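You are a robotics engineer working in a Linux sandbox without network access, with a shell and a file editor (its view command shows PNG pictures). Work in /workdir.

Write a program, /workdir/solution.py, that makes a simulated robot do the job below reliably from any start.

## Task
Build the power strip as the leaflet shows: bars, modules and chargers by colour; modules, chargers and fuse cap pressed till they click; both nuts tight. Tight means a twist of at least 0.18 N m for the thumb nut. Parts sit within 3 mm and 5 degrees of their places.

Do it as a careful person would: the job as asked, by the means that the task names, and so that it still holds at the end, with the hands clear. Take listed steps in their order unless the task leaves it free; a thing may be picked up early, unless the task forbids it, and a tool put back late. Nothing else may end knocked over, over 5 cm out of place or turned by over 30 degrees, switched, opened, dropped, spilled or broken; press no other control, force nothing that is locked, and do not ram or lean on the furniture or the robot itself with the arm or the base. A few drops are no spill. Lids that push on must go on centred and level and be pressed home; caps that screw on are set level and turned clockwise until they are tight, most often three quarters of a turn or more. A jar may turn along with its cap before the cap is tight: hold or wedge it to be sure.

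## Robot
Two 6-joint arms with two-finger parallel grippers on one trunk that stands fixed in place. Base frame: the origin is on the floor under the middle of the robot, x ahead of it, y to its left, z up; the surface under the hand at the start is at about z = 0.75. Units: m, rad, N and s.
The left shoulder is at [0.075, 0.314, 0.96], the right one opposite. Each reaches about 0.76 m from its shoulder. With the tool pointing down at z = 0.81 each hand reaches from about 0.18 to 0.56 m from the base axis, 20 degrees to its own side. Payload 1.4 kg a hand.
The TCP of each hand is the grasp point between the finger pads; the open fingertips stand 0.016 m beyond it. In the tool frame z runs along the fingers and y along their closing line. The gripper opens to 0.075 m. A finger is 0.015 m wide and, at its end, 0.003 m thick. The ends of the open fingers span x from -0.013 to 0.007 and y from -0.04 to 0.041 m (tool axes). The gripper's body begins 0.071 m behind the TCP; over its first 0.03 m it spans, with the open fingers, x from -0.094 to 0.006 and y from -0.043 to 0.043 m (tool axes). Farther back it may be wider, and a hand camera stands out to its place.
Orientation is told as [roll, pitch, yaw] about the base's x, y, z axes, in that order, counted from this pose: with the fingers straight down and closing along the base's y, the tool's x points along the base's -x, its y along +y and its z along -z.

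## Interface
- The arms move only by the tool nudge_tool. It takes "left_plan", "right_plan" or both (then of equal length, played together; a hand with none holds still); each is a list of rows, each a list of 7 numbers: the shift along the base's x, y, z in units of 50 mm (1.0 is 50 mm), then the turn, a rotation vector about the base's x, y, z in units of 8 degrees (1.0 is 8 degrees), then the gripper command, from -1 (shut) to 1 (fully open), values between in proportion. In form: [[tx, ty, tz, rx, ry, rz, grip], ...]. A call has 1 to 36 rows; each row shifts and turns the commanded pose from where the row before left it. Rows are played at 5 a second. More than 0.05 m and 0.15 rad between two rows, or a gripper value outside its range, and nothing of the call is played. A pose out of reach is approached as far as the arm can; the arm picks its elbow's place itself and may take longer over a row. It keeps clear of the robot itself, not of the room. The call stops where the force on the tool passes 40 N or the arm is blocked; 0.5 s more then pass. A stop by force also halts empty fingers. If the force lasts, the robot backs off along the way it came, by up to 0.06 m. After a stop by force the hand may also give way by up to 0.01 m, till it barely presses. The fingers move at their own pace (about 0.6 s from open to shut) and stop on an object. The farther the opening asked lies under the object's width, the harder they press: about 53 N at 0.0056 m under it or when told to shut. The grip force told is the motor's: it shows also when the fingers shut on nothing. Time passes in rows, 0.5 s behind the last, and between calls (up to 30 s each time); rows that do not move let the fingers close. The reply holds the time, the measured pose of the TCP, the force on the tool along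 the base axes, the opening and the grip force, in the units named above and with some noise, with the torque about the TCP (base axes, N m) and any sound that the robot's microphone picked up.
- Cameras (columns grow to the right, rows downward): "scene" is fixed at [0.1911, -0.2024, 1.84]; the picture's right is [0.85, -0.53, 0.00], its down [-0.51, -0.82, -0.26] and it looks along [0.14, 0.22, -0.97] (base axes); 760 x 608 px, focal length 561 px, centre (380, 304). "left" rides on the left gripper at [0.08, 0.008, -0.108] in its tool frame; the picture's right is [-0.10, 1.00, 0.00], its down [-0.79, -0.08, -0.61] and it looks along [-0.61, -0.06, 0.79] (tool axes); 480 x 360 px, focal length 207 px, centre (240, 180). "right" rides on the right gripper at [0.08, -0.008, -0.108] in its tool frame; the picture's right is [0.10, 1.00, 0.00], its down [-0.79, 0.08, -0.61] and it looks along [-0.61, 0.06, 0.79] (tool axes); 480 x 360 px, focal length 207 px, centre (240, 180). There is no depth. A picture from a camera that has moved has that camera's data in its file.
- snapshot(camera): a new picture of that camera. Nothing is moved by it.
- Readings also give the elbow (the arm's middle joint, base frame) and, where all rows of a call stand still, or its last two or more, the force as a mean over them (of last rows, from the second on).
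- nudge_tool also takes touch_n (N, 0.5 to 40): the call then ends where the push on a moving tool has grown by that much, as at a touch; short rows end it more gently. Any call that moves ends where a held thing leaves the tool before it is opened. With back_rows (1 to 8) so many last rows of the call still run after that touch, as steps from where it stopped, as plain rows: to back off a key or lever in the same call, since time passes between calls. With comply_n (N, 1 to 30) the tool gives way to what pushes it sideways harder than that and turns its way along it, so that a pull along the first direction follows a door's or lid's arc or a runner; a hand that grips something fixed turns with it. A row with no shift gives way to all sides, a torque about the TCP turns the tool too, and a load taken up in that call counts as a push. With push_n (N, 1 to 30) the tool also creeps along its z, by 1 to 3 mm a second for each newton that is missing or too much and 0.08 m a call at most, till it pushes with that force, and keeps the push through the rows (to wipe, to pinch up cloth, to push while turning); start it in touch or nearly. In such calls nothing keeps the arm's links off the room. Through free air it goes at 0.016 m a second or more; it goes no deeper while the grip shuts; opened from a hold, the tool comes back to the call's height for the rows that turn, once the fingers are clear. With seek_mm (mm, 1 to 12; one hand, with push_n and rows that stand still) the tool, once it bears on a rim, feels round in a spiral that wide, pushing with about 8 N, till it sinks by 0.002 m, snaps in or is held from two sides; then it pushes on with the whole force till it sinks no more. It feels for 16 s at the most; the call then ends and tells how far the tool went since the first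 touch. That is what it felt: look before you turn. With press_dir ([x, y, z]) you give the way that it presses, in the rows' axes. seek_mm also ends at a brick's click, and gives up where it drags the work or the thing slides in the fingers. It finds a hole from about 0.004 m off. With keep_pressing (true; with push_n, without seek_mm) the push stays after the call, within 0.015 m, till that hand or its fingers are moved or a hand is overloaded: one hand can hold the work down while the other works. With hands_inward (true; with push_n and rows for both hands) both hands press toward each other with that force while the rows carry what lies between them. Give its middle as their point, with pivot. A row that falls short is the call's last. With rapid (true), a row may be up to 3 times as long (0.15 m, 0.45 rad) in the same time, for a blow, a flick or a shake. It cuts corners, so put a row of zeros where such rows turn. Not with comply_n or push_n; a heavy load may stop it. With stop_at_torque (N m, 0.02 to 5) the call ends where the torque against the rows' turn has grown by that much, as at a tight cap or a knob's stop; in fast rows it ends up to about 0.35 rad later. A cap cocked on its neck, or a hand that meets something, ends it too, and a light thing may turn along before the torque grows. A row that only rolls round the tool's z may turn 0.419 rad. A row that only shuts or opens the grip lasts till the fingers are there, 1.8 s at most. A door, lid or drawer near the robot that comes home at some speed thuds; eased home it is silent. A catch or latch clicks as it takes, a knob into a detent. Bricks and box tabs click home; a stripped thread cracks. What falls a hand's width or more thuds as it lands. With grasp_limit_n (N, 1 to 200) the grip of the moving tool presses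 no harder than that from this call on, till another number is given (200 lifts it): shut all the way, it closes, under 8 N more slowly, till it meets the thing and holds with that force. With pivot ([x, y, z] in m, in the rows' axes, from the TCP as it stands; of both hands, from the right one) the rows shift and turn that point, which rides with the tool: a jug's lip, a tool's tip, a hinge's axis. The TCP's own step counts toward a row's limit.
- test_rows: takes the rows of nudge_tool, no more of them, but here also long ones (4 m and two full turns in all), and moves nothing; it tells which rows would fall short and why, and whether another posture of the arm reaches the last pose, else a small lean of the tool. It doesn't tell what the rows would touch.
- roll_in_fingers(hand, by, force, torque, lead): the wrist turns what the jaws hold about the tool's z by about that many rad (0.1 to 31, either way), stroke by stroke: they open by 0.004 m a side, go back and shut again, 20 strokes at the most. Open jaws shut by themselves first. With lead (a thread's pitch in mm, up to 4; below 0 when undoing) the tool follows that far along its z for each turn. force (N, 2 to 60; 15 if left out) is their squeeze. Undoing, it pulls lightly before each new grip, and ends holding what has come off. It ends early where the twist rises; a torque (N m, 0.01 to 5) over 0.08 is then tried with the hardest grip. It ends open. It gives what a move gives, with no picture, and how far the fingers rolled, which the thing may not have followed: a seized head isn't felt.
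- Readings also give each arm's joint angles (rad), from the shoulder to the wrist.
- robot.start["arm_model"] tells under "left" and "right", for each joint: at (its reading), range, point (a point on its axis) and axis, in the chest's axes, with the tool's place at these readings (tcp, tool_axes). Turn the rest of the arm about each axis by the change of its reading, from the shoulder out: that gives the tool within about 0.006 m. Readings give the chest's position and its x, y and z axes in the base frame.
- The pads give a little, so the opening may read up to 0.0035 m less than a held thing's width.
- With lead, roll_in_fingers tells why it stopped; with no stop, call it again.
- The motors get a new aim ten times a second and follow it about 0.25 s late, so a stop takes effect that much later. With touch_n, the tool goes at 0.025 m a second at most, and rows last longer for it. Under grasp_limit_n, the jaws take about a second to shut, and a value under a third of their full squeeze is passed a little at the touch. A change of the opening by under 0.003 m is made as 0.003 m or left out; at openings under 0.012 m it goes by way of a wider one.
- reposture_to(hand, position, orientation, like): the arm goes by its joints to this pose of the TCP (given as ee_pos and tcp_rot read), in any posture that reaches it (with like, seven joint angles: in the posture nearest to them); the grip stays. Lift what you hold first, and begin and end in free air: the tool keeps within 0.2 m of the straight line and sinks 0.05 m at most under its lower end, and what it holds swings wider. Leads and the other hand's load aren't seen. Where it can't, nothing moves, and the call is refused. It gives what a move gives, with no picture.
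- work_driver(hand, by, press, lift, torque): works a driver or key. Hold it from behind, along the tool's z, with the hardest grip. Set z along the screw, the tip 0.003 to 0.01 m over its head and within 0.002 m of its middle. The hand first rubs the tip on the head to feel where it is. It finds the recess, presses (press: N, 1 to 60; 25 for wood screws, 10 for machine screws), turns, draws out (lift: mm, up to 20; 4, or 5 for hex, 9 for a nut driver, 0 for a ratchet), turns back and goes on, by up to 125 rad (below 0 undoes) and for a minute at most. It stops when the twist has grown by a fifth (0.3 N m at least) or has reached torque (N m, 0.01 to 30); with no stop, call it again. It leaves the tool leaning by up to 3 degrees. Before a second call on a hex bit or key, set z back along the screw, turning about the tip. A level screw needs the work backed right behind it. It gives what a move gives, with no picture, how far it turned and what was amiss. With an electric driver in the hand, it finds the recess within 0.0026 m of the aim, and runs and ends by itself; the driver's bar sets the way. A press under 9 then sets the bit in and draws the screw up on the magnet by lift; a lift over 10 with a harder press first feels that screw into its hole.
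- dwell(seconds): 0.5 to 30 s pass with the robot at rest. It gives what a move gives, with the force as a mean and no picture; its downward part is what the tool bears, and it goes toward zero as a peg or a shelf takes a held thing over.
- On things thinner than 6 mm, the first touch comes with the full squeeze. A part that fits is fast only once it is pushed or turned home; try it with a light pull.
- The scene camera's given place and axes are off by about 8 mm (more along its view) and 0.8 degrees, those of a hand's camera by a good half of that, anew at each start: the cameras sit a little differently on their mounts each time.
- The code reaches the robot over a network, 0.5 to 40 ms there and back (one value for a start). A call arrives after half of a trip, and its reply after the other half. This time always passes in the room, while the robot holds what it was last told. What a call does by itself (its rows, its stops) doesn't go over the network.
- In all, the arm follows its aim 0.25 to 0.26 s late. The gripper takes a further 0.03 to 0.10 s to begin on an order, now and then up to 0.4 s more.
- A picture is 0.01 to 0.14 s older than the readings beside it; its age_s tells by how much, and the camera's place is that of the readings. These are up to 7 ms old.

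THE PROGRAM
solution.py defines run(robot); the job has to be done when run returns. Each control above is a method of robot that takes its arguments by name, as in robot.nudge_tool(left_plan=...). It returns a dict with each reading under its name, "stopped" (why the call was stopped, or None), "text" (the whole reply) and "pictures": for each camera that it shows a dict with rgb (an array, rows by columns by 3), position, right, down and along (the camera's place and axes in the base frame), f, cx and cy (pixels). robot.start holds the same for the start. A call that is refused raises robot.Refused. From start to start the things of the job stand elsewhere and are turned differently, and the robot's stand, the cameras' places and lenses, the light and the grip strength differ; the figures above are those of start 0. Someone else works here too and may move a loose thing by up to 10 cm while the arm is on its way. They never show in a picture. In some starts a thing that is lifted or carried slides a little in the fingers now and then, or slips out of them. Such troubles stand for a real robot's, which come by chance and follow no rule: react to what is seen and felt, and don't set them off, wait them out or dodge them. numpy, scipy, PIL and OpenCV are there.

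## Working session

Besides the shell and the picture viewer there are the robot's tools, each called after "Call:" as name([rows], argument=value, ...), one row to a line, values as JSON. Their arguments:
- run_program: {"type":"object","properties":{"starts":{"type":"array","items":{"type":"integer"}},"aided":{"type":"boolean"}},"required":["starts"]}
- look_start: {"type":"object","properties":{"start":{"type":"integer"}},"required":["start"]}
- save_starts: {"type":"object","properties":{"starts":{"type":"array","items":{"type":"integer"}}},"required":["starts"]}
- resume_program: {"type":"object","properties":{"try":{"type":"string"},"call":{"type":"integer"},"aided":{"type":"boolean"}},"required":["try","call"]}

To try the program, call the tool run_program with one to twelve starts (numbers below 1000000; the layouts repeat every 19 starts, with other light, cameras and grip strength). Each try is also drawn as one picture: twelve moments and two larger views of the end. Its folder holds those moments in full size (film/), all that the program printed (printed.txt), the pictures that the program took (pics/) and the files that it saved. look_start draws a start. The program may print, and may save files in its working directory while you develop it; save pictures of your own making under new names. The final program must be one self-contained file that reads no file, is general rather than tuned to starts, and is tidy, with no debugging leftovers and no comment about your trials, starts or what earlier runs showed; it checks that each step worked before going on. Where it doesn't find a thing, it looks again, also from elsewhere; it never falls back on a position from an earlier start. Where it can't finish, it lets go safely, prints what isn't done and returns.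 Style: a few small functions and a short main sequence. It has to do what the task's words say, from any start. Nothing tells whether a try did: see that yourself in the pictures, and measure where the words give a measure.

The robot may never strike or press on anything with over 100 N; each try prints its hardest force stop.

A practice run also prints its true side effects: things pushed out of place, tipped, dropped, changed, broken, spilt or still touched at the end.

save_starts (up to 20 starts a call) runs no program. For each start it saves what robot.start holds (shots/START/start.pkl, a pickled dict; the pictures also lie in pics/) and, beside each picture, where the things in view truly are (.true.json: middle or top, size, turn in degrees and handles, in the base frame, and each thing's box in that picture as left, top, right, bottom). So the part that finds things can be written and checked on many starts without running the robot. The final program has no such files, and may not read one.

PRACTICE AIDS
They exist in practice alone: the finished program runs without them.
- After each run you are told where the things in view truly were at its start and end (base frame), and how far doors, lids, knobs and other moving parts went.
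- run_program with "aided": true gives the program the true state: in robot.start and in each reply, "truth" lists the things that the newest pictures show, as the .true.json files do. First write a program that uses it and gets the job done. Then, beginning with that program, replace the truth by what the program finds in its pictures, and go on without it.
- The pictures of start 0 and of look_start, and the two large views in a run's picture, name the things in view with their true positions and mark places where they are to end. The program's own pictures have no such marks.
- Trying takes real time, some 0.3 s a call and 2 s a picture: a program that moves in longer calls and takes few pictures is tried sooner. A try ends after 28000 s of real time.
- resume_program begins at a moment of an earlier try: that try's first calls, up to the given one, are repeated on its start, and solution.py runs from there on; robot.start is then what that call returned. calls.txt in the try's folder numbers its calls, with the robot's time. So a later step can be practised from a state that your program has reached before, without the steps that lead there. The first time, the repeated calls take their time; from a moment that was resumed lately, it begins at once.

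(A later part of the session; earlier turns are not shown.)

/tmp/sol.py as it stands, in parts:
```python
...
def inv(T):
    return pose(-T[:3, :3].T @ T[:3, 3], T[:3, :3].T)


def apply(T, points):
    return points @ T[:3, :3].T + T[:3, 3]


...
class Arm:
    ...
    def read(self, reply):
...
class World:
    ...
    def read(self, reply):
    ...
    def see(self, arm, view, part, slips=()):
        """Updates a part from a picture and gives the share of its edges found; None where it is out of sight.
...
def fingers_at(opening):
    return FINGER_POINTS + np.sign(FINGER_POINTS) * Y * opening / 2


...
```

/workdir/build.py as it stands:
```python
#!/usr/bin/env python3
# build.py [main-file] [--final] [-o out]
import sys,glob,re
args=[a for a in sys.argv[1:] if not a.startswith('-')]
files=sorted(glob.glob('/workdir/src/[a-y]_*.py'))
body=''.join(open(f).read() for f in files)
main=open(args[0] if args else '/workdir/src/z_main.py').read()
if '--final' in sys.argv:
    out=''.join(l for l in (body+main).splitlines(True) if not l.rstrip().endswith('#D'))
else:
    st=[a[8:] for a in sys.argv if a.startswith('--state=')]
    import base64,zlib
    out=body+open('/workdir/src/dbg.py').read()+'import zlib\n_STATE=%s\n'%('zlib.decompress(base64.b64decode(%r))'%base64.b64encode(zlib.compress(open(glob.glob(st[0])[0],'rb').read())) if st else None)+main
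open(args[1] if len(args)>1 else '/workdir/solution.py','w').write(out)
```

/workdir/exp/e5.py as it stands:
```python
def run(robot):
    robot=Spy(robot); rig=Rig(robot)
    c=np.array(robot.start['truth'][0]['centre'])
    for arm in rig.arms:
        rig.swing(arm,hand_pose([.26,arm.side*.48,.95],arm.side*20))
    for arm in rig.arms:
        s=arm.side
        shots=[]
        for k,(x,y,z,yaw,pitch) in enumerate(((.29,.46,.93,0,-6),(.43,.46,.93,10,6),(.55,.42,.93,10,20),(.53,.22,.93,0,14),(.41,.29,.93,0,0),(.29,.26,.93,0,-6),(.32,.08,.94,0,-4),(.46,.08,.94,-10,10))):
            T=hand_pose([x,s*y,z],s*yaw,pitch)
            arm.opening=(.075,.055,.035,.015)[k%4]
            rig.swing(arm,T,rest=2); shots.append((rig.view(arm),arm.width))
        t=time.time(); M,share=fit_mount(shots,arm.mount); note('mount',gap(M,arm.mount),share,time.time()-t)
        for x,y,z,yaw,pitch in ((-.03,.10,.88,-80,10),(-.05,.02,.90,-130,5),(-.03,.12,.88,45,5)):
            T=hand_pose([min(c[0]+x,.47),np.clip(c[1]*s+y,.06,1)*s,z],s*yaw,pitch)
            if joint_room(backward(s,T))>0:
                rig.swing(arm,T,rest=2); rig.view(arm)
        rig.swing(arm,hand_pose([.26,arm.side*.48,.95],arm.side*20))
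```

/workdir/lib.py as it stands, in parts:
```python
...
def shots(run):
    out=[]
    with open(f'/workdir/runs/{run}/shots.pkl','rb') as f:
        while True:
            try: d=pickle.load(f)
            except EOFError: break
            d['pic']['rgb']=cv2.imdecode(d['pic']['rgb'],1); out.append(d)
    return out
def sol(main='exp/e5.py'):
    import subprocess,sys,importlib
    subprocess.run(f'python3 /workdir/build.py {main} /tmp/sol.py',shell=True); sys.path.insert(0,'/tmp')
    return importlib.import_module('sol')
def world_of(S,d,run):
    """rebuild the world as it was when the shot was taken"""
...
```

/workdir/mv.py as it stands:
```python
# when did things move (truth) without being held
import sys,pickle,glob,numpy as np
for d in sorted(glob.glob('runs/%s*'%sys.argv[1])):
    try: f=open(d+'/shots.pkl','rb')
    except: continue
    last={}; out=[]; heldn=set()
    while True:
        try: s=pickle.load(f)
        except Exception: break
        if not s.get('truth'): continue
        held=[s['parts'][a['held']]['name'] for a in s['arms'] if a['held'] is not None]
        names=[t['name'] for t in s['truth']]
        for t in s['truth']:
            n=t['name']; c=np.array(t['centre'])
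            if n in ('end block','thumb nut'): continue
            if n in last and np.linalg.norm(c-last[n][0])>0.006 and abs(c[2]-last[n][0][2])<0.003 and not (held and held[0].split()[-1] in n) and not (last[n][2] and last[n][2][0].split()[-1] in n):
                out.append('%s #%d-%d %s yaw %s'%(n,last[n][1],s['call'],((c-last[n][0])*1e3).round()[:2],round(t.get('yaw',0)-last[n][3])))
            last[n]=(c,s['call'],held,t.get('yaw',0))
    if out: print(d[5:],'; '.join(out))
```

View /workdir/v/a.png

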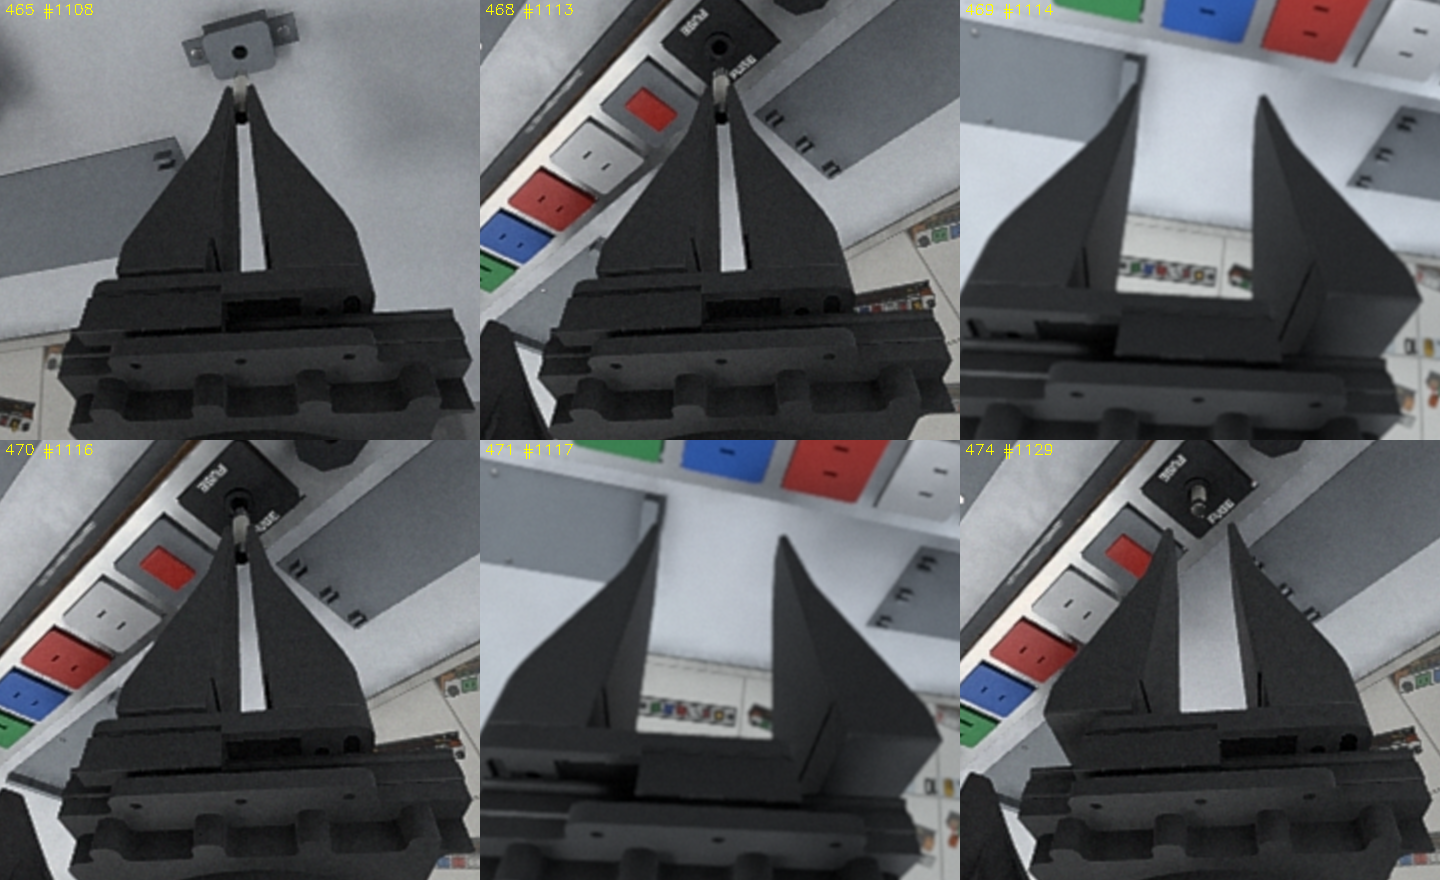

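```bash
cd /workdir && python3 mv.py 034_start85 2>&1 | tail -8; ./st 034_start85 'over fuse cap RSS' 42 '^see|shot|miss|route|KEEP|TRUE' 250
```

```text
034_start85 strip chassis #1101-1104 [-17.  35.] yaw 4; brown bus bar #1101-1104 [-16.  33.] yaw 4; green bus bar #1101-1104 [-17.  34.] yaw 4; blue bus bar #1101-1104 [-17.  36.] yaw 4; module deck #1101-1104 [-17.  34.] yaw 4; face plate #1101-1104 [-17.  34.] yaw 5; lamp module #1101-1104 [-23.  34.] yaw 4; white socket module #1101-1104 [-19.  34.] yaw 5; red socket module #1101-1104 [-16.  34.] yaw 4; blue socket module #1101-1104 [-11.  35.] yaw 4; usb module #1101-1104 [-8. 35.] yaw 4; strip chassis #1110-1112 [-9. 11.] yaw 1; brown bus bar #1110-1112 [-9. 11.] yaw 1; green bus bar #1110-1112 [-9. 11.] yaw 1; blue bus bar #1110-1112 [-9. 12.] yaw 1; module deck #1110-1112 [-9. 12.] yaw 1; face plate #1110-1112 [-8. 12.] yaw 1; fuse module #1110-1112 [-11.  11.] yaw 1; lamp module #1110-1112 [-11.  12.] yaw 1; white socket module #1110-1112 [-10.  11.] yaw 2; red socket module #1110-1112 [-9. 12.] yaw 2; blue socket module #1110-1112 [-7. 12.] yaw 1; usb module #1110-1112 [-6. 12.] yaw 1; strip chassis #1135-1137 [-3. 16.] yaw 0; brown bus bar #1135-1137 [-3. 16.] yaw 0; green bus bar #1135-1137 [-3. 16.] yaw 0; blue bus bar #1135-1137 [-3. 15.] yaw 0; module deck #1135-1137 [-3. 16.] yaw 0; face plate #1135-1137 [-3. 16.] yaw 0; fuse module #1135-1137 [-4. 16.] yaw 0; lamp module #1135-1137 [-3. 16.] yaw 1; white socket module #1135-1137 [-3. 16.] yaw 0; red socket module #1135-1137 [-3. 16.] yaw 1; blue socket module #1135-1137 [-3. 16.] yaw 0; usb module #1135-1137 [-2. 17.] yaw 1
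#1070 1595.0 l 3 at [470.6 157. 856.6] lag [-2.3 -1.3 -2.1] F [0.3 0.8 -0.1] w 19.8
 off 38.5 [0.1 0.2 23.2 0.1 -0.1 -0.1] [0. 0.] False [0.3 0.8 -0.1]
#1073 1597.8 l 3 at [470.2 157.9 849.5] lag [-1.2 0.1 -1.4] F [0.2 0.9 0. ] w 19.8
 off 23.1 [-1. -0.2 16.2 0.2 0.2 0. ] [0. -0.] False [0.2 0.9 0. ]
#1076 1600.5 l 3 at [470.3 157. 845.9] lag [-1.4 -0.5 -1.4] F [-0.6 -0.3 1.1] w 19.8
 off 16.5 [0. -0.2 12.6 -0.1 0.1 -0.1] [0. -0.] False [-0.6 -0.3 1.1]
#1079 1603.2 l 3 at [470.3 157.2 841.7] lag [-1.4 -0.3 -1.6] F [0.3 -0.1 0.1] w 19.8
 off 12.1 [-0.1 -0.2 8.3 0.1 0. -0. ] [0. -0.] False [0.3 -0.1 0.1]
#1082 1605.8 l 3 at [470.3 157.2 838.4] lag [-1.5 -0.5 -1.8] F [-0.5 -0.1 -0.2] w 19.8
 off 8.4 [-0.1 -0. 4.8 0.1 -0. -0.1] [0. -0.] False [-0.5 -0.1 -0.2]
#1085 1608.4 l 3 at [470.5 156.9 837.4] lag [-1.5 0.3 -4.6] F [-1.1 -0.1 2.3] w 19.8
 off 4.4 [0.2 0.2 3.7 0.2 -0. -0.1] [0. -0.] False [-1.1 -0.1 2.3]
#1088 1611.8 l 7 at [471.4 156.1 837.1] lag [-2.6 0.7 -5. ] F [1.1 0.2 1.5] w 19.8
 off 3.7 [1.3 1.1 3.4 0.4 -0.3 -0.1] [-0. 0.] True [1.1 0.2 1.5]
#1091 1614.3 l 3 at [471.5 156.3 837.6] lag [-2.8 1.7 -8.2] F [0.1 -0.4 2.9] w 19.8
 off 3.9 [1. 1.2 3.8 0.4 -0.2 0. ] [-0. 0.] False [0.1 -0.4 2.9]
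#1094 1617.7 l 7 at [470.3 156.5 837.8] lag [-1.6 1.6 -5.4] F [0.7 -0.2 3.3] w 19.8
 off 3.9 [0.7 -0. 3.9 0.1 -0.1 -0.1] [0. -0.] True [0.7 -0.2 3.3]
#1097 1620.0 l 2 at [470.3 156.8 837.5] lag [-2.1 1.6 -7.8] F [1.2 0.1 3.7] w 19.8
 off [0.4 -0. 3.5 0.1 -0. 0. ]
#1098 1621.7 l 6 at [469.5 156.5 837. ] lag [-8.6 3.2 -36.6] F [-1. 0.8 13.6] w 19.8
#1099 1623.3 l 5 at [469.1 156.3 836.5] lag [-15.3 6. -58.6] F [-1.3 1.1 21.3] w 19.8
#1100 1624.6 l 5 at [468.8 156.1 833.7] lag [0. 0. 0.] F [-1.3 0.4 26.9] w 19.8 heard: snap stops so far: 1, the hardest at 56 N stopped in row 5 (left hand): the force on the tool passed its limit at 56 N (the readings are from after the stop)
TROUBLE fuse cap the arm was stopped
#1102 1631.2 r 24 at [259.2 -480.1 952. ] lag [-0.7 1.4 -2.2] F [1.4 0. -0.8] w 41.0 stops so far: 1, the hardest at 56 N
#1103 1636.8 l 25 at [432.8 201.7 838.7] lag [-77.3 71.3 -39.2] F [3.3 -17.1 13.8] w 21.2 heard: pop stops so far: 1, the hardest at 56 N
#1105 1640.7 l 12 at [438.9 197.4 841.7] lag [0. 0. 0.] F [-2. -1.9 6.4] w 21.2 stops so far: 2, the hardest at 56 N stopped in row 12 (left hand): the force on the tool passed its limit at 42 N (the readings are from after the stop)
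TROUBLE fuse cap the arm was stopped
#1107 1643.7 l 7 at [428.8 205.6 838.5] lag [-76. 67.8 -41.8] F [-0.5 -17.3 19.7] w 21.2 stops so far: 2, the hardest at 56 N
#1109 1647.3 l 12 at [435.3 202.4 841.9] lag [0. 0. 0.] F [-0.3 -3.5 6.2] w 21.2 stops so far: 3, the hardest at 56 N stopped in row 11 (left hand): the force on the tool passed its limit at 44 N (the readings are from after the stop)
TROUBLE fuse cap the arm was stopped
#1111 1651.2 l 12 at [413.7 218.9 834.4] lag [-116.2 93.8 -28.7] F [6.3 -25.9 23.6] w 22.3 stops so far: 3, the hardest at 56 N
#1113 1655.1 l 16 at [423.5 214.6 841.2] lag [0. 0. 0.] F [-1.1 -2.9 7.4] w 22.7 stops so far: 4, the hardest at 56 N stopped in row 13 (left hand): the force on the tool passed its limit at 43 N (the readings are from after the stop)
TROUBLE fuse cap the arm was stopped
#1115 1658.5 l 9 at [411.7 222.2 831.3] lag [-113.9 90.1 -27.4] F [7.8 -23. 23.9] w 19.8 stops so far: 4, the hardest at 56 N
#1117 1663.0 l 17 at [419. 217.4 835.6] lag [0. 0. 0.] F [-3. -2.8 5.9] w 20.2 stops so far: 5, the hardest at 56 N stopped in row 16 (left hand): the force on the tool passed its limit at 44 N (the readings are from after the stop)
TROUBLE fuse cap the arm was stopped
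#1119 1668.1 l 17 at [422.5 223.6 835.5] lag [5.9 70.3 -45.2] F [-4.5 -13.9 21.2] w 19.8 stops so far: 5, the hardest at 56 N
#1121 1671.3 l 9 at [421.7 218.5 837.2] lag [0. 0. 0.] F [1.6 -1.4 5.1] w 19.8 stops so far: 6, the hardest at 56 N stopped in row 9 (left hand): the force on the tool passed its limit at 41 N (the readings are from after the stop)
TROUBLE fuse cap the arm was stopped
#1123 1674.5 l 8 at [422.7 223.7 835.4] lag [2.1 69.3 -46.6] F [-2.4 -14.4 20.9] w 19.8 stops so far: 6, the hardest at 56 N
#1125 1677.7 l 9 at [420.8 224.8 830.3] lag [5.8 87.8 -76.8] F [-6.7 -15.8 35.4] w 19.8 stops so far: 6, the hardest at 56 N
```

```bash
cd /workdir && ./st 034_start77 'over fuse cap RSS' 40 '^see|shot|miss|route|KEEP|TRUE' 250
```

```text
#1477 1894.5 l 3 at [526.9 103. 857.3] lag [-3.4 0.8 -3.1] F [-0.7 0.7 1.1] w 19.6
 off 37.5 [0.3 -0.4 22.6 -0.1 0. -0.1] [0. 0.] False [-0.7 0.7 1.1]
#1480 1897.1 l 3 at [527. 103.8 849.3] lag [-2.8 0.6 -1.3] F [1. 0.4 0.8] w 19.6
 off 22.8 [-0.8 -0.6 14.7 -0.2 0.1 0.1] [0. 0.] False [1. 0.4 0.8]
#1483 1899.8 l 3 at [526.9 103.2 845.4] lag [-2.2 1.3 -2.1] F [1.6 -0.1 0.6] w 19.6
 off 14.6 [-0.1 -0.8 10.7 -0.2 0.1 -0. ] [0. 0.] False [1.6 -0.1 0.6]
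#1486 1902.4 l 3 at [527.3 103.2 840.2] lag [-2.5 1.1 -1.1] F [0.2 -0.6 1.1] w 19.6
 off 10.4 [-0. -0.4 5.5 -0.2 0.1 0. ] [0. 0.] False [0.2 -0.6 1.1]
#1489 1905.0 l 3 at [528.1 103. 838.4] lag [-3.4 1.1 -4.1] F [-1.6 0.3 1.9] w 19.6
 off 5.5 [0.3 0.5 3.6 0. 0.1 -0.1] [0. 0.] False [-1.6 0.3 1.9]
#1492 1907.5 l 3 at [528. 102.9 838.6] lag [-3.6 0.8 -5.9] F [-2.7 1.7 3. ] w 19.6
 off 3.9 [0.4 0.4 3.8 0. -0.1 -0. ] [0. 0.] False [-2.7 1.7 3. ]
#1495 1910.9 l 7 at [529.2 102.8 838.8] lag [-4.3 2.1 -6.2] F [-1. 0. 1.2] w 19.6
 off 3.9 [0.6 1.8 4.1 0.7 -0.2 0.1] [-0. 0.] True [-1. 0. 1.2]
#1498 1913.6 l 3 at [529.7 102.1 838.7] lag [-6.2 1.1 -8.7] F [-0.7 0.4 1.3] w 19.6
 off 4.1 [1.5 2.2 4. 0.7 -0.4 -0.3] [-0. 0.] False [-0.7 0.4 1.3]
#1501 1917.0 l 7 at [528.1 103.8 838.7] lag [-4.4 0.3 -5.9] F [-1.4 0.7 3.5] w 19.6
 off 4.1 [-0.4 0.7 4. 0.4 -0.1 -0. ] [0. -0.] True [-1.4 0.7 3.5]
#1504 1920.5 l 7 at [529. 103.6 839. ] lag [-4.9 0.8 -6.3] F [0.1 0.6 1.5] w 19.6
 off 3.9 [-0.1 1.6 4.2 0.5 -0.1 0.3] [0.2 0.2] True [0.1 0.6 1.5]
#1507 1923.0 l 2 at [528.7 103.2 838.5] lag [-8.8 1.9 -10. ] F [0.2 0.1 2.4] w 19.6
 off [0.3 1.3 3.7 0.5 -0.2 -0.1]
#1508 1925.9 l 12 at [525.8 105.3 834.2] lag [-74.1 31.3 -73.1] F [0.7 -0.3 13.4] w 19.6
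#1509 1928.2 l 9 at [522.4 107.1 829.7] lag [-121.2 52.7 -101.9] F [0.3 -0.3 19.6] w 19.6
#1510 1930.8 l 8 at [530.4 103.5 838.9] lag [0. 0. 0.] F [2.1 -1.1 25.1] w 19.6 stops so far: 1 stopped in row 8 (left hand): the arm was blocked
TROUBLE fuse cap the arm was stopped
#1512 1936.6 r 20 at [259.3 -478.9 950.8] lag [-0.1 -0.2 0.3] F [-0.2 0.1 -0.4] w 34.7 stops so far: 1
#1513 1940.2 l 15 at [460.5 246.4 777.7] lag [10.9 -4.3 17.2] F [1.1 -0.7 -0.4] w 19.6 stops so far: 1
#1515 1941.2 l 2 at [468.1 243.6 773.7] lag [6.5 -4.8 10. ] F [1.9 0.3 0.6] w 19.6 stops so far: 1
#1516 1942.2 l 2 at [467.8 243.5 773.9] lag [10.9 -5.1 17.2] F [0.4 -0.9 -0.2] w 19.6 stops so far: 1
#1517 1943.1 l 2 at [468.9 242.8 776.3] lag [15.2 -5.6 19.6] F [-0.8 -0.1 -0.1] w 19.6 stops so far: 1
#1518 1944.0 l 2 at [471.3 242.7 777.7] lag [14.3 -4.5 19. ] F [0.2 -0.9 0.6] w 19.6 stops so far: 1
#1519 1945.1 l 3 at [469.7 243. 772.8] lag [3. -3.3 5.7] F [-1.2 0.7 3.6] w 19.6 stops so far: 1
#1520 1946.3 l 2 {G: 200} at [466.9 243.3 770.7] lag [5.8 -3.6 7.8] F [-0.5 0.2 1.4] w 34.7 stops so far: 1
#1521 1947.8 l 5 at [467.1 244.4 816. ] lag [13.1 -4.3 18. ] F [0.6 -0.3 -0.6] w 34.7 stops so far: 1
way fuse cap 3.5216 [(0, 3169, 6)] 24 2
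#1522 1954.9 l 14 at [474.6 244.3 815.1] lag [10.6 -5.5 15.5] F [-2. 0.4 0.5] w 45.6 stops so far: 1
#1524 1956.3 l 3 at [472.8 241.6 796. ] lag [9.9 -6.3 13.3] F [-0.4 0.5 0.1] w 34.7 stops so far: 1
#1526 1957.7 l 3 at [473.8 241. 772.2] lag [9.6 -4.3 14.2] F [0.3 0.1 0.4] w 34.7 stops so far: 1
#1528 1959.2 l 2 {G: 200} at [473.8 240.9 771.9] lag [9.8 -4.5 14.2] F [-0.2 0.5 -0.2] w 19.6 stops so far: 1
```

```bash
cd /workdir && ./st 034_start79 'install white module' 44 '^see (left|right) (b|r|g|c|d|f|t|e)|route|KEEP|TRUE' 170; grep "guess white module" runs/034_start79/log.txt | head -8
```

```text
===== install white module
way white module 3.0854 [(0, 14, 1)] 2 2
#390 485.5 r 21 at [260.6 -481.2 952.1] lag [-2.2 2.5 -0.4] F [-0.1 -0.3 -1. ] w 70.5
#391 490.8 l 23 at [261. 404.8 806.7] lag [15.4 -6.6 29.6] F [0.7 0.4 -0.9] w 65.1
#392 shot 204 left
see left white module 210 0.85 False [0.8 1.3 0.4 -0.1 0.5 0.1]
guess white module [271.9 401.4 750. ] [-0. 0. 1.] 0.8468
see left white module 210 0.66 False [0.9 1.2 0.4 -0.2 0.5 0.2]
guess white module [271.9 401.3 750. ] [-0. 0. 1.] 0.6573
#393 shot 205 left
see left white module 210 0.85 False [0.5 -0.1 -0.1 0. 0.2 0. ]
#394 492.2 l 3 at [267.9 403. 794.6] lag [16.1 -5.1 24.8] F [-1.7 0.3 3.3] w 54.1
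 miss [-3.8 1.8 -5.6 -0. -0.3 0.1]
#395 493.2 l 2 at [269.6 401.7 795.3] lag [16.6 -5.4 26.9] F [-0.9 0.1 0.4] w 54.1
 miss [-2.2 0.5 -4.9 0.1 -0.4 0.1]
#396 494.1 l 2 at [271.4 401.1 795.4] lag [16. -5.4 26.8] F [-0.3 0.4 1. ] w 54.1
 miss [-0.4 -0. -4.8 -0.1 -0.1 0.1]
#397 495.1 l 2 at [271.6 401.1 793. ] lag [15.9 -5.4 29.3] F [-0.6 -0.3 -0.1] w 54.1
 miss [-0.2 -0. -7.2 -0.1 -0. 0.1]
#398 496.0 l 2 at [271.6 401.1 793. ] lag [16. -5.3 29.3] F [-0.8 -0.9 0.1] w 54.1
 miss [-0.2 -0. -7.2 -0.1 -0. 0.1]
#399 shot 206 left
see left white module 202 0.85 True [-6.9 0.5 0.1 -0.1 -0.2 -0. ]
#400 497.1 l 2 at [276.3 397.8 792.7] lag [16.9 -6.5 29.8] F [-1. -0.4 -0.3] w 54.1
 miss [-0.5 0.3 -7.6 0. 0.2 0.2]
#401 498.0 l 2 at [277.4 397.7 792.5] lag [15.9 -6.9 29.9] F [-0.5 -0.3 0. ] w 54.1
 miss [0.6 0.3 -7.8 0.1 0.1 -0.2]
#402 498.9 l 2 at [277.7 397.7 792.6] lag [15.4 -6.7 29.8] F [-0.2 0.4 -0.3] w 54.1
 miss [0.9 0.3 -7.7 0.1 0.1 0.1]
#403 499.9 l 2 at [277.1 397.8 792.6] lag [15.1 -6.6 29.8] F [0.9 -0.2 -0.3] w 54.1
 miss [0.3 0.4 -7.6 0.1 0.1 -0.3]
#404 500.8 l 2 at [276.2 396.8 792. ] lag [16.5 -6.7 30.5] F [1.3 0.6 0.2] w 54.1
 miss [-0.5 -0.6 -8.3 -0.2 -0. -0.1]
#405 501.8 l 2 at [275.9 397.5 792.1] lag [16.4 -5.8 30.2] F [-0.9 -0.8 0.9] w 54.1
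 miss [-0.9 0. -8.2 0.1 0.1 0.1]
TROUBLE white module the hand cannot get there
way white module 4.2587 [(0, 19, 1)] 2 3
#406 504.6 l 9 at [273.2 394.6 811.3] lag [16.7 -5.9 30.6] F [1.2 0.9 0.2] w 65.1
#407 shot 207 left
see left white module 204 0.88 False [-0.6 1.7 0.3 -0. 0.2 -0.1]
#408 505.6 l 2 at [276.5 394.9 790.9] lag [13.6 -6.3 28.4] F [1.7 0.5 -1.2] w 54.1
 miss [0.3 -1. -10.6 0.1 0.1 0.3]
#409 506.5 l 2 at [277.3 395.4 792.5] lag [16.6 -5.8 31. ] F [0.8 -0.6 -0.3] w 54.1
 miss [1.1 -0.5 -9. 0.2 -0.2 -0.3]
guess white module [272.5 402.5 750. ] [0. 0. 1.] 0.8446
guess white module [272.5 402.5 750. ] [0. 0. 1.] 0.7123
guess white module [271.9 401.4 750. ] [-0.  0.  1.] 0.8468
guess white module [271.9 401.3 750. ] [-0.  0.  1.] 0.6573
```

```bash
cd /workdir && grep -E "^#[0-9]+ [0-9.]+ l " runs/034_start79/log.txt | python3 -c "
import sys,re,numpy as np
L=[l for l in sys.stdin]
for l in L:
    n=int(l.split()[0][1:])
    if 335<n<392: print(re.sub(' +',' ',l)[:200].rstrip())
"
```

```text
#338 441.1 l 3 at [433.3 99.2 823.5] lag [0. 0. 0.] F [-0.7 0.5 0.3] w 39.0 left hand out of reach, approached as far as the arm can: row 2 (row 2: the arm would meet the other arm; short by 0.003 m a
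#341 443.3 l 7 at [430.9 100.8 823.7] lag [0. 0. 0.] F [-0.4 1. 0.5] w 39.0 left hand out of reach, approached as far as the arm can: row 4 (row 4: the arm would meet the other arm; short by 0.004 m a
#344 445.0 l 3 at [431.4 100.5 823.8] lag [0. 0. 0.] F [ 0.1 0. -0.9] w 39.0 left hand out of reach, approached as far as the arm can: row 1 (row 1: the arm would meet the other arm; short by 0.008 m
#347 447.2 l 7 at [430.4 101.5 821.3] lag [0. 0. 0.] F [-2.2 0.7 0.2] w 39.0 left hand out of reach, approached as far as the arm can: row 4 (row 4: the arm would meet the other arm; short by 0.005 m
#350 448.9 l 3 at [430.8 101.8 821.4] lag [0. 0. 0.] F [ 0.3 0.4 -0.4] w 39.0 left hand out of reach, approached as far as the arm can: row 1 (row 1: the arm would meet the other arm; short by 0.008 m
#353 450.7 l 3 at [430.6 101.8 821.4] lag [0. 0. 0.] F [ 0.4 -0.3 -0.8] w 39.0 left hand out of reach, approached as far as the arm can: row 1 (row 1: the arm would meet the other arm; short by 0.008
#356 453.0 l 7 at [432.4 99.4 821.9] lag [0. 0. 0.] F [ 1.4 -0.3 -1.2] w 39.0 left hand out of reach, approached as far as the arm can: row 4 (row 4: the arm would meet the other arm; short by 0.005 m
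#359 454.7 l 3 at [432. 99.5 821.7] lag [0. 0. 0.] F [0.5 0.1 0. ] w 39.0 left hand out of reach, approached as far as the arm can: row 1 (row 1: the arm would meet the other arm; short by 0.008 m and
#362 457.0 l 7 at [431.6 98.7 825.5] lag [0. 0. 0.] F [-0.2 0.5 -1. ] w 39.0 left hand out of reach, approached as far as the arm can: row 4 (row 4: the arm would meet the other arm; short by 0.004 m
#365 458.7 l 3 at [431.5 98.6 826. ] lag [0. 0. 0.] F [ 0.2 -0.5 0.1] w 39.0 left hand out of reach, approached as far as the arm can: row 1 (row 1: the arm would meet the other arm; short by 0.008 m
#368 461.6 l 7 at [431.5 98.3 824.7] lag [ 0.3 1.9 -7.9] F [ 0.5 0.1 -0.1] w 39.0
#371 463.7 l 3 at [431.9 98.4 823.4] lag [ 0.8 2.3 -9.2] F [ 0.2 -0.7 0.3] w 39.0
#374 465.7 l 3 at [432.2 98.5 821.1] lag [0. 0. 0.] F [-0.8 0.7 -0.1] w 39.0 left hand out of reach, approached as far as the arm can: row 2 (row 2: the arm would meet the other arm; short by 0.003 m
#377 467.8 l 3 at [433.4 101.7 816.2] lag [-0.5 0. -3.5] F [-0.3 -1.4 3.5] w 39.0
#380 469.5 l 2 at [432.9 100.7 816.3] lag [0. 0. 0.] F [ 0.4 -2.6 2.4] w 39.0 left hand out of reach, approached as far as the arm can: row 1 (row 1: the arm would meet the other arm; short by 0.006 m
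#381 470.2 l 7 at [432.9 100.7 816.3] lag [0. 0. 0.] F [ 0.6 -1.3 2.2] w 39.0 left hand out of reach, approached as far as the arm can: row 1 (row 1: the arm would meet the other arm; short by 0.011 m
#382 470.9 l 9 at [432.9 100.7 816.3] lag [0. 0. 0.] F [ 0.3 -2.1 2.1] w 39.0 left hand out of reach, approached as far as the arm can: row 1 (row 1: the arm would meet the other arm; short by 0.012 m
#383 473.7 l 11 at [429. 99.6 805.4] lag [-47.4 16.5 -65.3] F [-1.2 -0.7 24.4] w 39.0 heard: snap
#384 475.6 l 8 at [431.7 99.4 810.7] lag [0. 0. 0.] F [ 0.8 -2.1 10.9] w 39.0 left hand out of reach, approached as far as the arm can: row 7 (row 7: the arm would meet the other arm; short by 0.011 m
#385 476.5 l 2 at [431.7 99.5 810.7] lag [-0.7 0.2 -1.5] F [ 2.4 -4. 10.6] w 39.0
#386 477.9 l 2 {'grasp_limit_n': 200} at [432.2 99.6 812.7] lag [0. 0. 0.] F [ 0.4 -0.3 0.1] w 54.0 left hand out of reach, approached as far as the arm can: row 1 (row 1: the arm can't take that pose
#387 479.4 l 5 at [422.4 106.6 826.1] lag [11.7 -5.6 35.1] F [-0.2 -0.1 -1.4] w 54.1
#391 490.8 l 23 at [261. 404.8 806.7] lag [15.4 -6.6 29.6] F [ 0.7 0.4 -0.9] w 65.1
```

```bash
cd /workdir && grep -E "^#(338|341|384|386) " runs/034_start79/log.txt | cut -c100-600; cat runs/034_*/log.txt runs/032*/log.txt | grep -E "out of reach|stopped in" | sed -E 's/.* w [0-9.]+ //; s/stops so far: [0-9]+(, the hardest at [0-9]+ N)? //; s/[0-9.]+/N/g' | sort | uniq -c | sort -rn | head -30 | cut -c1-330; grep -E "^#[0-9]+ [0-9.]+ r " runs/034_start79/log.txt | tail -3 | cut -c1-140; grep -c "meet the other" runs/034_*/log.txt
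```

```text
ach, approached as far as the arm can: row 2 (row 2: the arm would meet the other arm; short by 0.003 m and 0.0 rad)
ach, approached as far as the arm can: row 4 (row 4: the arm would meet the other arm; short by 0.004 m and 0.0 rad)
ach, approached as far as the arm can: row 7 (row 7: the arm would meet the other arm; short by 0.011 m and 0.035 rad)
.0 left hand out of reach, approached as far as the arm can: row 1 (row 1: the arm can't take that pose from this posture; short by 0.0 m and 0.07 rad)
     18 left hand out of reach, approached as far as the arm can: row N (row N: the arm would meet the other arm; short by N m and N rad)
     12 stopped in row N (left hand): the force on the tool passed its limit at N N (the readings are from after the stop); the commanded pose is now the measured one
     10 stopped in row N (left hand): the held thing left the tool; the commanded pose is now the measured one
      7 stopped in row N (right hand): the torque grew by the amount asked; the commanded pose is now the measured one
      6 stopped in row N (left hand): the torque grew by the amount asked; the commanded pose is now the measured one
      3 left hand out of reach, approached as far as the arm can: row N (row N: joint N at its end (N is at the shoulder); short by N m and N rad)
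      3 T -N lagz N stopped in row N (right hand): the torque grew by the amount asked; the commanded pose is now the measured one
      3 T -N lagz N stopped in row N (left hand): the torque grew by the amount asked; the commanded pose is now the measured one
      2 right hand out of reach, approached as far as the arm can: row N (row N: the arm would meet the other arm; short by N m and N rad)
      1 stopped in row N (left hand): the arm was blocked; the commanded pose is now the measured one
      1 left hand out of reach, approached as far as the arm can: row N (row N: the arm can't take that pose from this posture; short by N m and N rad)
      1 heard: snap stopped in row N (left hand): the force on the tool passed its limit at N N (the readings are from after the stop); the commanded pose is now the measured one
#306 406.8 r 23  at [ 260.6 -481.4  951.6] lag [-1.9  2.6  0.3] F [ 1.4 -0.2  0.7] w 70.5
#318 428.1 r 22  at [433.3 -95.6 890.4] lag [ 1.2 -0.8 -1.4] F [-1.6 -0.7 -0.4] w 70.5
#390 485.5 r 21  at [ 260.6 -481.2  952.1] lag [-2.2  2.5 -0.4] F [-0.1 -0.3 -1. ] w 70.5
runs/034_start77/log.txt:0
runs/034_start79/log.txt:18
runs/034_start81/log.txt:0
runs/034_start83/log.txt:0
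runs/034_start85/log.txt:2
runs/034_start86/log.txt:0
runs/034_start87/log.txt:0
runs/034_start90/log.txt:0
runs/034_start92/log.txt:0
runs/034_start93/log.txt:0
```

```bash
cd /workdir && export OMP_NUM_THREADS=1 && grep "meet the other" runs/034_start85/log.txt | cut -c1-260; cat lib.py | head -60; cat > t32.py <<'E'
from lib import *
import sys,re
from scipy.spatial import cKDTree
S=sol(); S.note=lambda *a:None
for run in sys.argv[1:]:
    sh=shots(run); log=open('runs/%s/log.txt'%run).read()
    out=[]
    for m in re.finditer(r'shot (\d+) (\w+)\n(?:see.*\n)*#\d+ [\d.]+ . \d+  at.*\n  off \[',log):
        d=sh[int(m.group(1))]; w,arm,v=world_of(S,d,run)
        P=[S.apply(a.reading,np.vstack([S.BULK_POINTS,S.fingers_at(a.width)])) for a in w.arms]
        dd,ii=cKDTree(P[0]).query(P[1]); k=dd.argmin()
        held=[a.held.name for a in w.arms if a.held]
        pts=[S.apply(S.inv(a.reading),p)*1e3 for a,p in zip(w.arms,(P[0][ii[k]],P[1][k]))]
        if dd.min()<0.075: print(run,d['call'],held,round(dd.min()*1e3),pts[0].round(),pts[1].round(),[np.round(a.q/S.DEG) for a in w.arms])
E
python3 t32.py 034_start79 034_start85 034_start90 034_start92
```

```text
#606 743.1 r 6  at [ 483.5 -137.6  805.9] lag [0. 0. 0.] F [-1.2 -1.5 -0.5] w 55.4 right hand out of reach, approached as far as the arm can: row 5 (row 5: the arm would meet the other arm; short by 0.004 m and 0.017 rad)
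#607 743.8 r 5  at [ 483.5 -137.5  805.9] lag [0. 0. 0.] F [-1.3 -1.5  0.2] w 55.4 right hand out of reach, approached as far as the arm can: row 1 (row 1: the arm would meet the other arm; short by 0.007 m and 0.017 rad)
import pickle, json, numpy as np, cv2
def load(s): return pickle.load(open(f'/workdir/shots/{s}/start.pkl','rb'))
def truth(s):
    T={}
    for c in ('scene','left','right'):
        for t in json.load(open(f'/workdir/shots/{s}/pics/000_{c}.true.json'))['things']:
            T[(t['name'],tuple(t['centre']))]=t
    return list(T.values())
def proj(p,P):
    d=np.asarray(P,float)-p['position']
    z=d@p['along']
    return np.stack([p['cx']+p['f']*(d@p['right'])/z,p['cy']+p['f']*(d@p['down'])/z],-1)
def ortho(p,x0,x1,y0,y1,z,res):
    xs=np.arange(x1,x0,-res); ys=np.arange(y1,y0,-res)
    Y,X=np.meshgrid(ys,xs)
    uv=proj(p,np.stack([X,Y,np.full_like(X,z)],-1)).astype(np.float32)
    return cv2.remap(p['rgb'],uv[...,0]-.5,uv[...,1]-.5,cv2.INTER_CUBIC)
def save(n,im): cv2.imwrite('/workdir/v/'+n,np.ascontiguousarray(im[...,::-1]) if im.ndim==3 else im)
def readpic(path):
    p=json.load(open(path.replace('.png','.json')))
    p={k:(np.array(v) if isinstance(v,list) else v) for k,v in p.items()}
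    p['rgb']=cv2.imread(path)[...,::-1].copy()
    return p
def montage(ims,cols):
    h=max(i.shape[0] for i in ims); w=max(i.shape[1] for i in ims)
    rows=(len(ims)+cols-1)//cols
    M=np.zeros((rows*h,cols*w,3),np.uint8)
    for k,i in enumerate(ims):
        M[k//cols*h:k//cols*h+i.shape[0],k%cols*w:k%cols*w+i.shape[1]]=i
    return M
def shots(run):
    out=[]
    with open(f'/workdir/runs/{run}/shots.pkl','rb') as f:
        while True:
            try: d=pickle.load(f)
            except EOFError: break
            d['pic']['rgb']=cv2.imdecode(d['pic']['rgb'],1); out.append(d)
    return out
def sol(main='exp/e5.py'):
    import subprocess,sys,importlib
    subprocess.run(f'python3 /workdir/build.py {main} /tmp/sol.py',shell=True); sys.path.insert(0,'/tmp')
    return importlib.import_module('sol')
def world_of(S,d,run):
    """rebuild the world as it was when the shot was taken"""
    w=S.World(load(int(run.split('start')[1].split('_')[0])%19))
    w.parts=[S.Part(p['name']) for p in d['parts']]
    for a,s in zip(w.arms,d['arms']):
        a.__dict__.update(s); a.held=None if s['held'] is None else w.parts[s['held']]
    for p,s in zip(w.parts,d['parts']):
        p.local,p.slot,p.parent=s['local'],s['slot'],None if s['parent'] is None else (w.arms+w.parts)[s['parent']]
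    w.cov=d['cov']; arm=w.arms[d['arm']=='right']
    return w,arm,S.View(d['pic'],arm,w.postures())
def plot(rows,name='a.png',W=1500,H=150):
    ims=[]
    for label,ys in rows:
        ys=np.atleast_2d(np.array(ys,float)); im=np.full((H,W,3),255,np.uint8); lo,hi=np.nanmin(ys),np.nanmax(ys)
        for y,c in zip(ys,[(255,0,0),(0,150,0),(0,0,255),(0,0,0)]):
            P=np.int32(np.c_[np.linspace(5,W-5,len(y)),H-5-(y-lo)/(hi-lo+1e-12)*(H-10)]); cv2.polylines(im,[P],False,c,1,cv2.LINE_AA)
            for p in P: cv2.circle(im,tuple(p),2,c,-1)
        cv2.putText(im,'%s  %.2f..%.2f'%(label,lo,hi),(5,14),0,.5,(0,0,0)); im[-1]=0; ims.append(im)
034_start79 296 ['black module'] 56 [ -44.  -52. -101.] [-57.  55. -42.] [array([-22.,  41.,  87.,  47.,   1.,  25.]), array([ 37.,  43.,  66.,  59.,  -7., -25.])]
034_start79 379 ['grey module'] 39 [ -94.   40. -101.] [-57.  55. -43.] [array([-35.,  43.,  82.,  51.,   1., -53.]), array([ 28.,  33.,  83.,  51.,  -5., -17.])]
034_start85 313 ['black module'] 68 [ -32.  -36. -188.] [-94.  52. -69.] [array([-17.,  53.,  66.,  60.,   1.,  16.]), array([ 39.,  37.,  76.,  43., -13., -26.])]
034_start85 352 ['grey module'] 54 [ -80.   36. -166.] [-94.  52. -69.] [array([-27.,  55.,  63.,  64.,  -5., -63.]), array([ 29.,  41.,  67.,  55.,  -7., -17.])]
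034_start85 387 ['white module'] 60 [ -94.  -17. -101.] [-19.  52. -69.] [array([-30.,  57.,  58.,  62., -10., -60.]), array([ 25.,  38.,  74.,  52.,  -5., -13.])]
034_start85 432 ['red module'] 60 [ -94.    6. -101.] [-44.  52. -69.] [array([-34.,  61.,  51.,  60., -14., -55.]), array([19., 35., 80., 50., -4., -9.])]
034_start85 475 ['blue module'] 75 [ -94.   52. -101.] [-94.  52. -69.] [array([-36.,  63.,  47.,  55., -22., -52.]), array([13., 32., 84., 48., -2., -2.])]
034_start85 605 ['end block'] 39 [-57. -55. -42.] [ -94.  -17. -101.] [array([-32.,  37.,  78.,  45.,   9.,  16.]), array([27., 50., 68., 61., -1., 67.])]
034_start85 717 ['thumb nut'] 70 [ -94.  -52. -101.] [-82.  52. -69.] [array([-15.,  25., 115.,  11.,   7.,   6.]), array([ 43.,  43.,  67.,  48., -15., -30.])]
034_start85 882 ['thumb nut'] 53 [-94. -52. -69.] [ -80.   36. -145.] [array([-33.,  39.,  74.,  47.,  10.,  18.]), array([22., 52., 62., 60., -1.,  2.])]
034_start85 1040 ['fuse'] 58 [ -56.  -36. -145.] [-94.  52. -69.] [array([-19.,  49.,  65.,  64.,   1.,  -2.]), array([ 39.,  37.,  77.,  42., -13., -26.])]
034_start85 1096 ['fuse cap'] 62 [ -56.  -36. -166.] [-94.  52. -69.] [array([-18.,  50.,  65.,  63.,   0.,   3.]), array([ 39.,  37.,  76.,  43., -14., -26.])]
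034_start90 311 ['black module'] 51 [ -69.  -52. -101.] [-61.  57. -47.] [array([-32.,  52.,  67.,  57.,   1.,  34.]), array([24., 41., 68., 63., -3., -9.])]
034_start90 351 ['grey module'] 36 [ -94.   52. -101.] [-61.  57. -47.] [array([-41.,  56.,  59.,  59.,  -5., -46.]), array([16., 36., 76., 61., -2., -2.])]
034_start90 411 ['white module'] 36 [ -94.   52. -101.] [-59.  59. -51.] [array([-43.,  58.,  54.,  54., -11., -44.]), array([12., 35., 79., 59., -1.,  3.])]
034_start90 450 ['red module'] 53 [-94.  52. -69.] [-61.  57. -47.] [array([-45.,  61.,  51.,  48., -18., -41.]), array([ 5., 34., 80., 59., -1., 10.])]
034_start90 489 ['blue module'] 37 [-53. -45. -38.] [ -94.  -52. -101.] [array([-35.,  41.,  69.,  55.,   5.,  23.]), array([27., 39., 90., 48.,  2., 71.])]
034_start90 546 ['green module'] 43 [-53. -45. -38.] [ -94.  -52. -101.] [array([-39.,  50.,  53.,  62.,   6.,  27.]), array([20., 36., 94., 48.,  3., 78.])]
034_start90 588 ['end block'] 40 [-35. -51. -51.] [-94. -52. -69.] [array([-6., 34., 81., 60., -1., -5.]), array([46., 61., 47., 55., 15., 50.])]
034_start90 629 ['end block'] 70 [-94. -52. -69.] [ -80.  -36. -166.] [array([-43.,  38.,  74.,  45.,  13.,  30.]), array([ 16.,  32., 100.,  45.,  -2.,  83.])]
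034_start90 694 ['face plate'] 59 [-57. -47. -42.] [ -94.  -52. -101.] [array([-23.,  27.,  91.,  46.,   3.,  12.]), array([37., 49., 72., 58., -1., 62.])]
034_start90 748 ['thumb nut'] 43 [ -5. -51. -51.] [-94.  52. -69.] [array([-4., 33., 82., 59., -1., -6.]), array([48., 56., 55., 47., -3., -2.])]
034_start90 1069 ['fuse'] 39 [ -94.  -52. -101.] [-44.  52. -69.] [array([-35.,  49.,  64.,  61.,  -1.,  -4.]), array([22., 38., 73., 61., -2., -6.])]
034_start90 1130 ['fuse cap'] 44 [ -80.  -36. -145.] [-94.  52. -69.] [array([-33.,  53.,  61.,  63.,  -0.,  19.]), array([ 27.,  29.,  89.,  46.,  -6., -11.])]
034_start90 1172 ['white charger'] 41 [-94. -52. -69.] [ -94.   52. -101.] [array([-26.,  29.,  87.,  48.,   3.,  15.]), array([ 32.,  49.,  62.,  64.,  -3., -24.])]
034_start90 1268 ['blue charger'] 49 [-94. -52. -69.] [ -82.   52. -101.] [array([-37.,  43.,  65.,  57.,   6.,  25.]), array([ 20.,  43.,  73.,  63.,  -1., -12.])]
034_start92 292 ['black module'] 71 [ -32.  -36. -188.] [-94.  52. -69.] [array([-16.,  50.,  71.,  56.,   1.,  15.]), array([ 40.,  40.,  71.,  46., -14., -27.])]
034_start92 333 ['grey module'] 58 [ -80.   36. -166.] [-94.  52. -69.] [array([-26.,  55.,  62.,  65.,  -5., -64.]), array([ 30.,  44.,  63.,  58.,  -6., -18.])]
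034_start92 370 ['white module'] 64 [ -94.  -17. -101.] [-19.  52. -69.] [array([-29.,  57.,  56.,  65., -11., -61.]), array([ 25.,  40.,  69.,  55.,  -5., -14.])]
034_start92 416 ['red module'] 70 [ -94.    6. -101.] [-44.  52. -69.] [array([-31.,  62.,  47.,  66., -16., -57.]), array([20., 36., 76., 52., -4., -8.])]
034_start92 594 ['end block'] 48 [-61. -57. -47.] [ -94.  -17. -101.] [array([-30.,  36.,  78.,  45.,   8.,  16.]), array([26., 52., 65., 62.,  3., 68.])]
034_start92 1061 ['thumb nut'] 47 [-81. -52. -69.] [ -94.   52. -101.] [array([-32.,  39.,  73.,  48.,   9.,  18.]), array([23., 38., 88., 32., -1.,  3.])]
034_start92 1209 ['fuse'] 64 [ -56.  -36. -145.] [-94.  52. -69.] [array([-17.,  53.,  56.,  71.,  -0.,  -3.]), array([ 39.,  39.,  73.,  45., -13., -26.])]
034_start92 1267 ['fuse cap'] 70 [ -80.  -36. -145.] [-94.  52. -69.] [array([-16.,  46.,  72.,  56.,  -1.,   1.]), array([ 39.,  40.,  71.,  46., -13., -26.])]
034_start92 1278 ['fuse cap'] 72 [ -80.  -36. -145.] [-94.  52. -69.] [array([-16.,  46.,  72.,  56.,  -1.,   1.]), array([ 39.,  40.,  71.,  46., -13., -26.])]
034_start92 1289 ['fuse cap'] 68 [ -80.  -36. -145.] [-94.  52. -69.] [array([-16.,  46.,  72.,  56.,  -1.,   1.]), array([ 39.,  40.,  71.,  46., -13., -26.])]
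034_start92 1300 ['fuse cap'] 74 [ -56.  -36. -145.] [-94.  52. -69.] [array([-16.,  47.,  71.,  56.,  -1.,   1.]), array([ 39.,  40.,  71.,  46., -13., -26.])]
034_start92 1311 ['fuse cap'] 69 [ -80.  -36. -145.] [-94.  52. -69.] [array([-16.,  45.,  74.,  55.,  -1.,   0.]), array([ 39.,  40.,  71.,  46., -13., -26.])]
034_start92 1446 ['blue charger'] 48 [-94. -52. -69.] [-94.  52. -90.] [array([-20.,  42.,  68.,  60.,   2.,   7.]), array([ 33.,  52.,  56.,  57.,  -9., -28.])]
```

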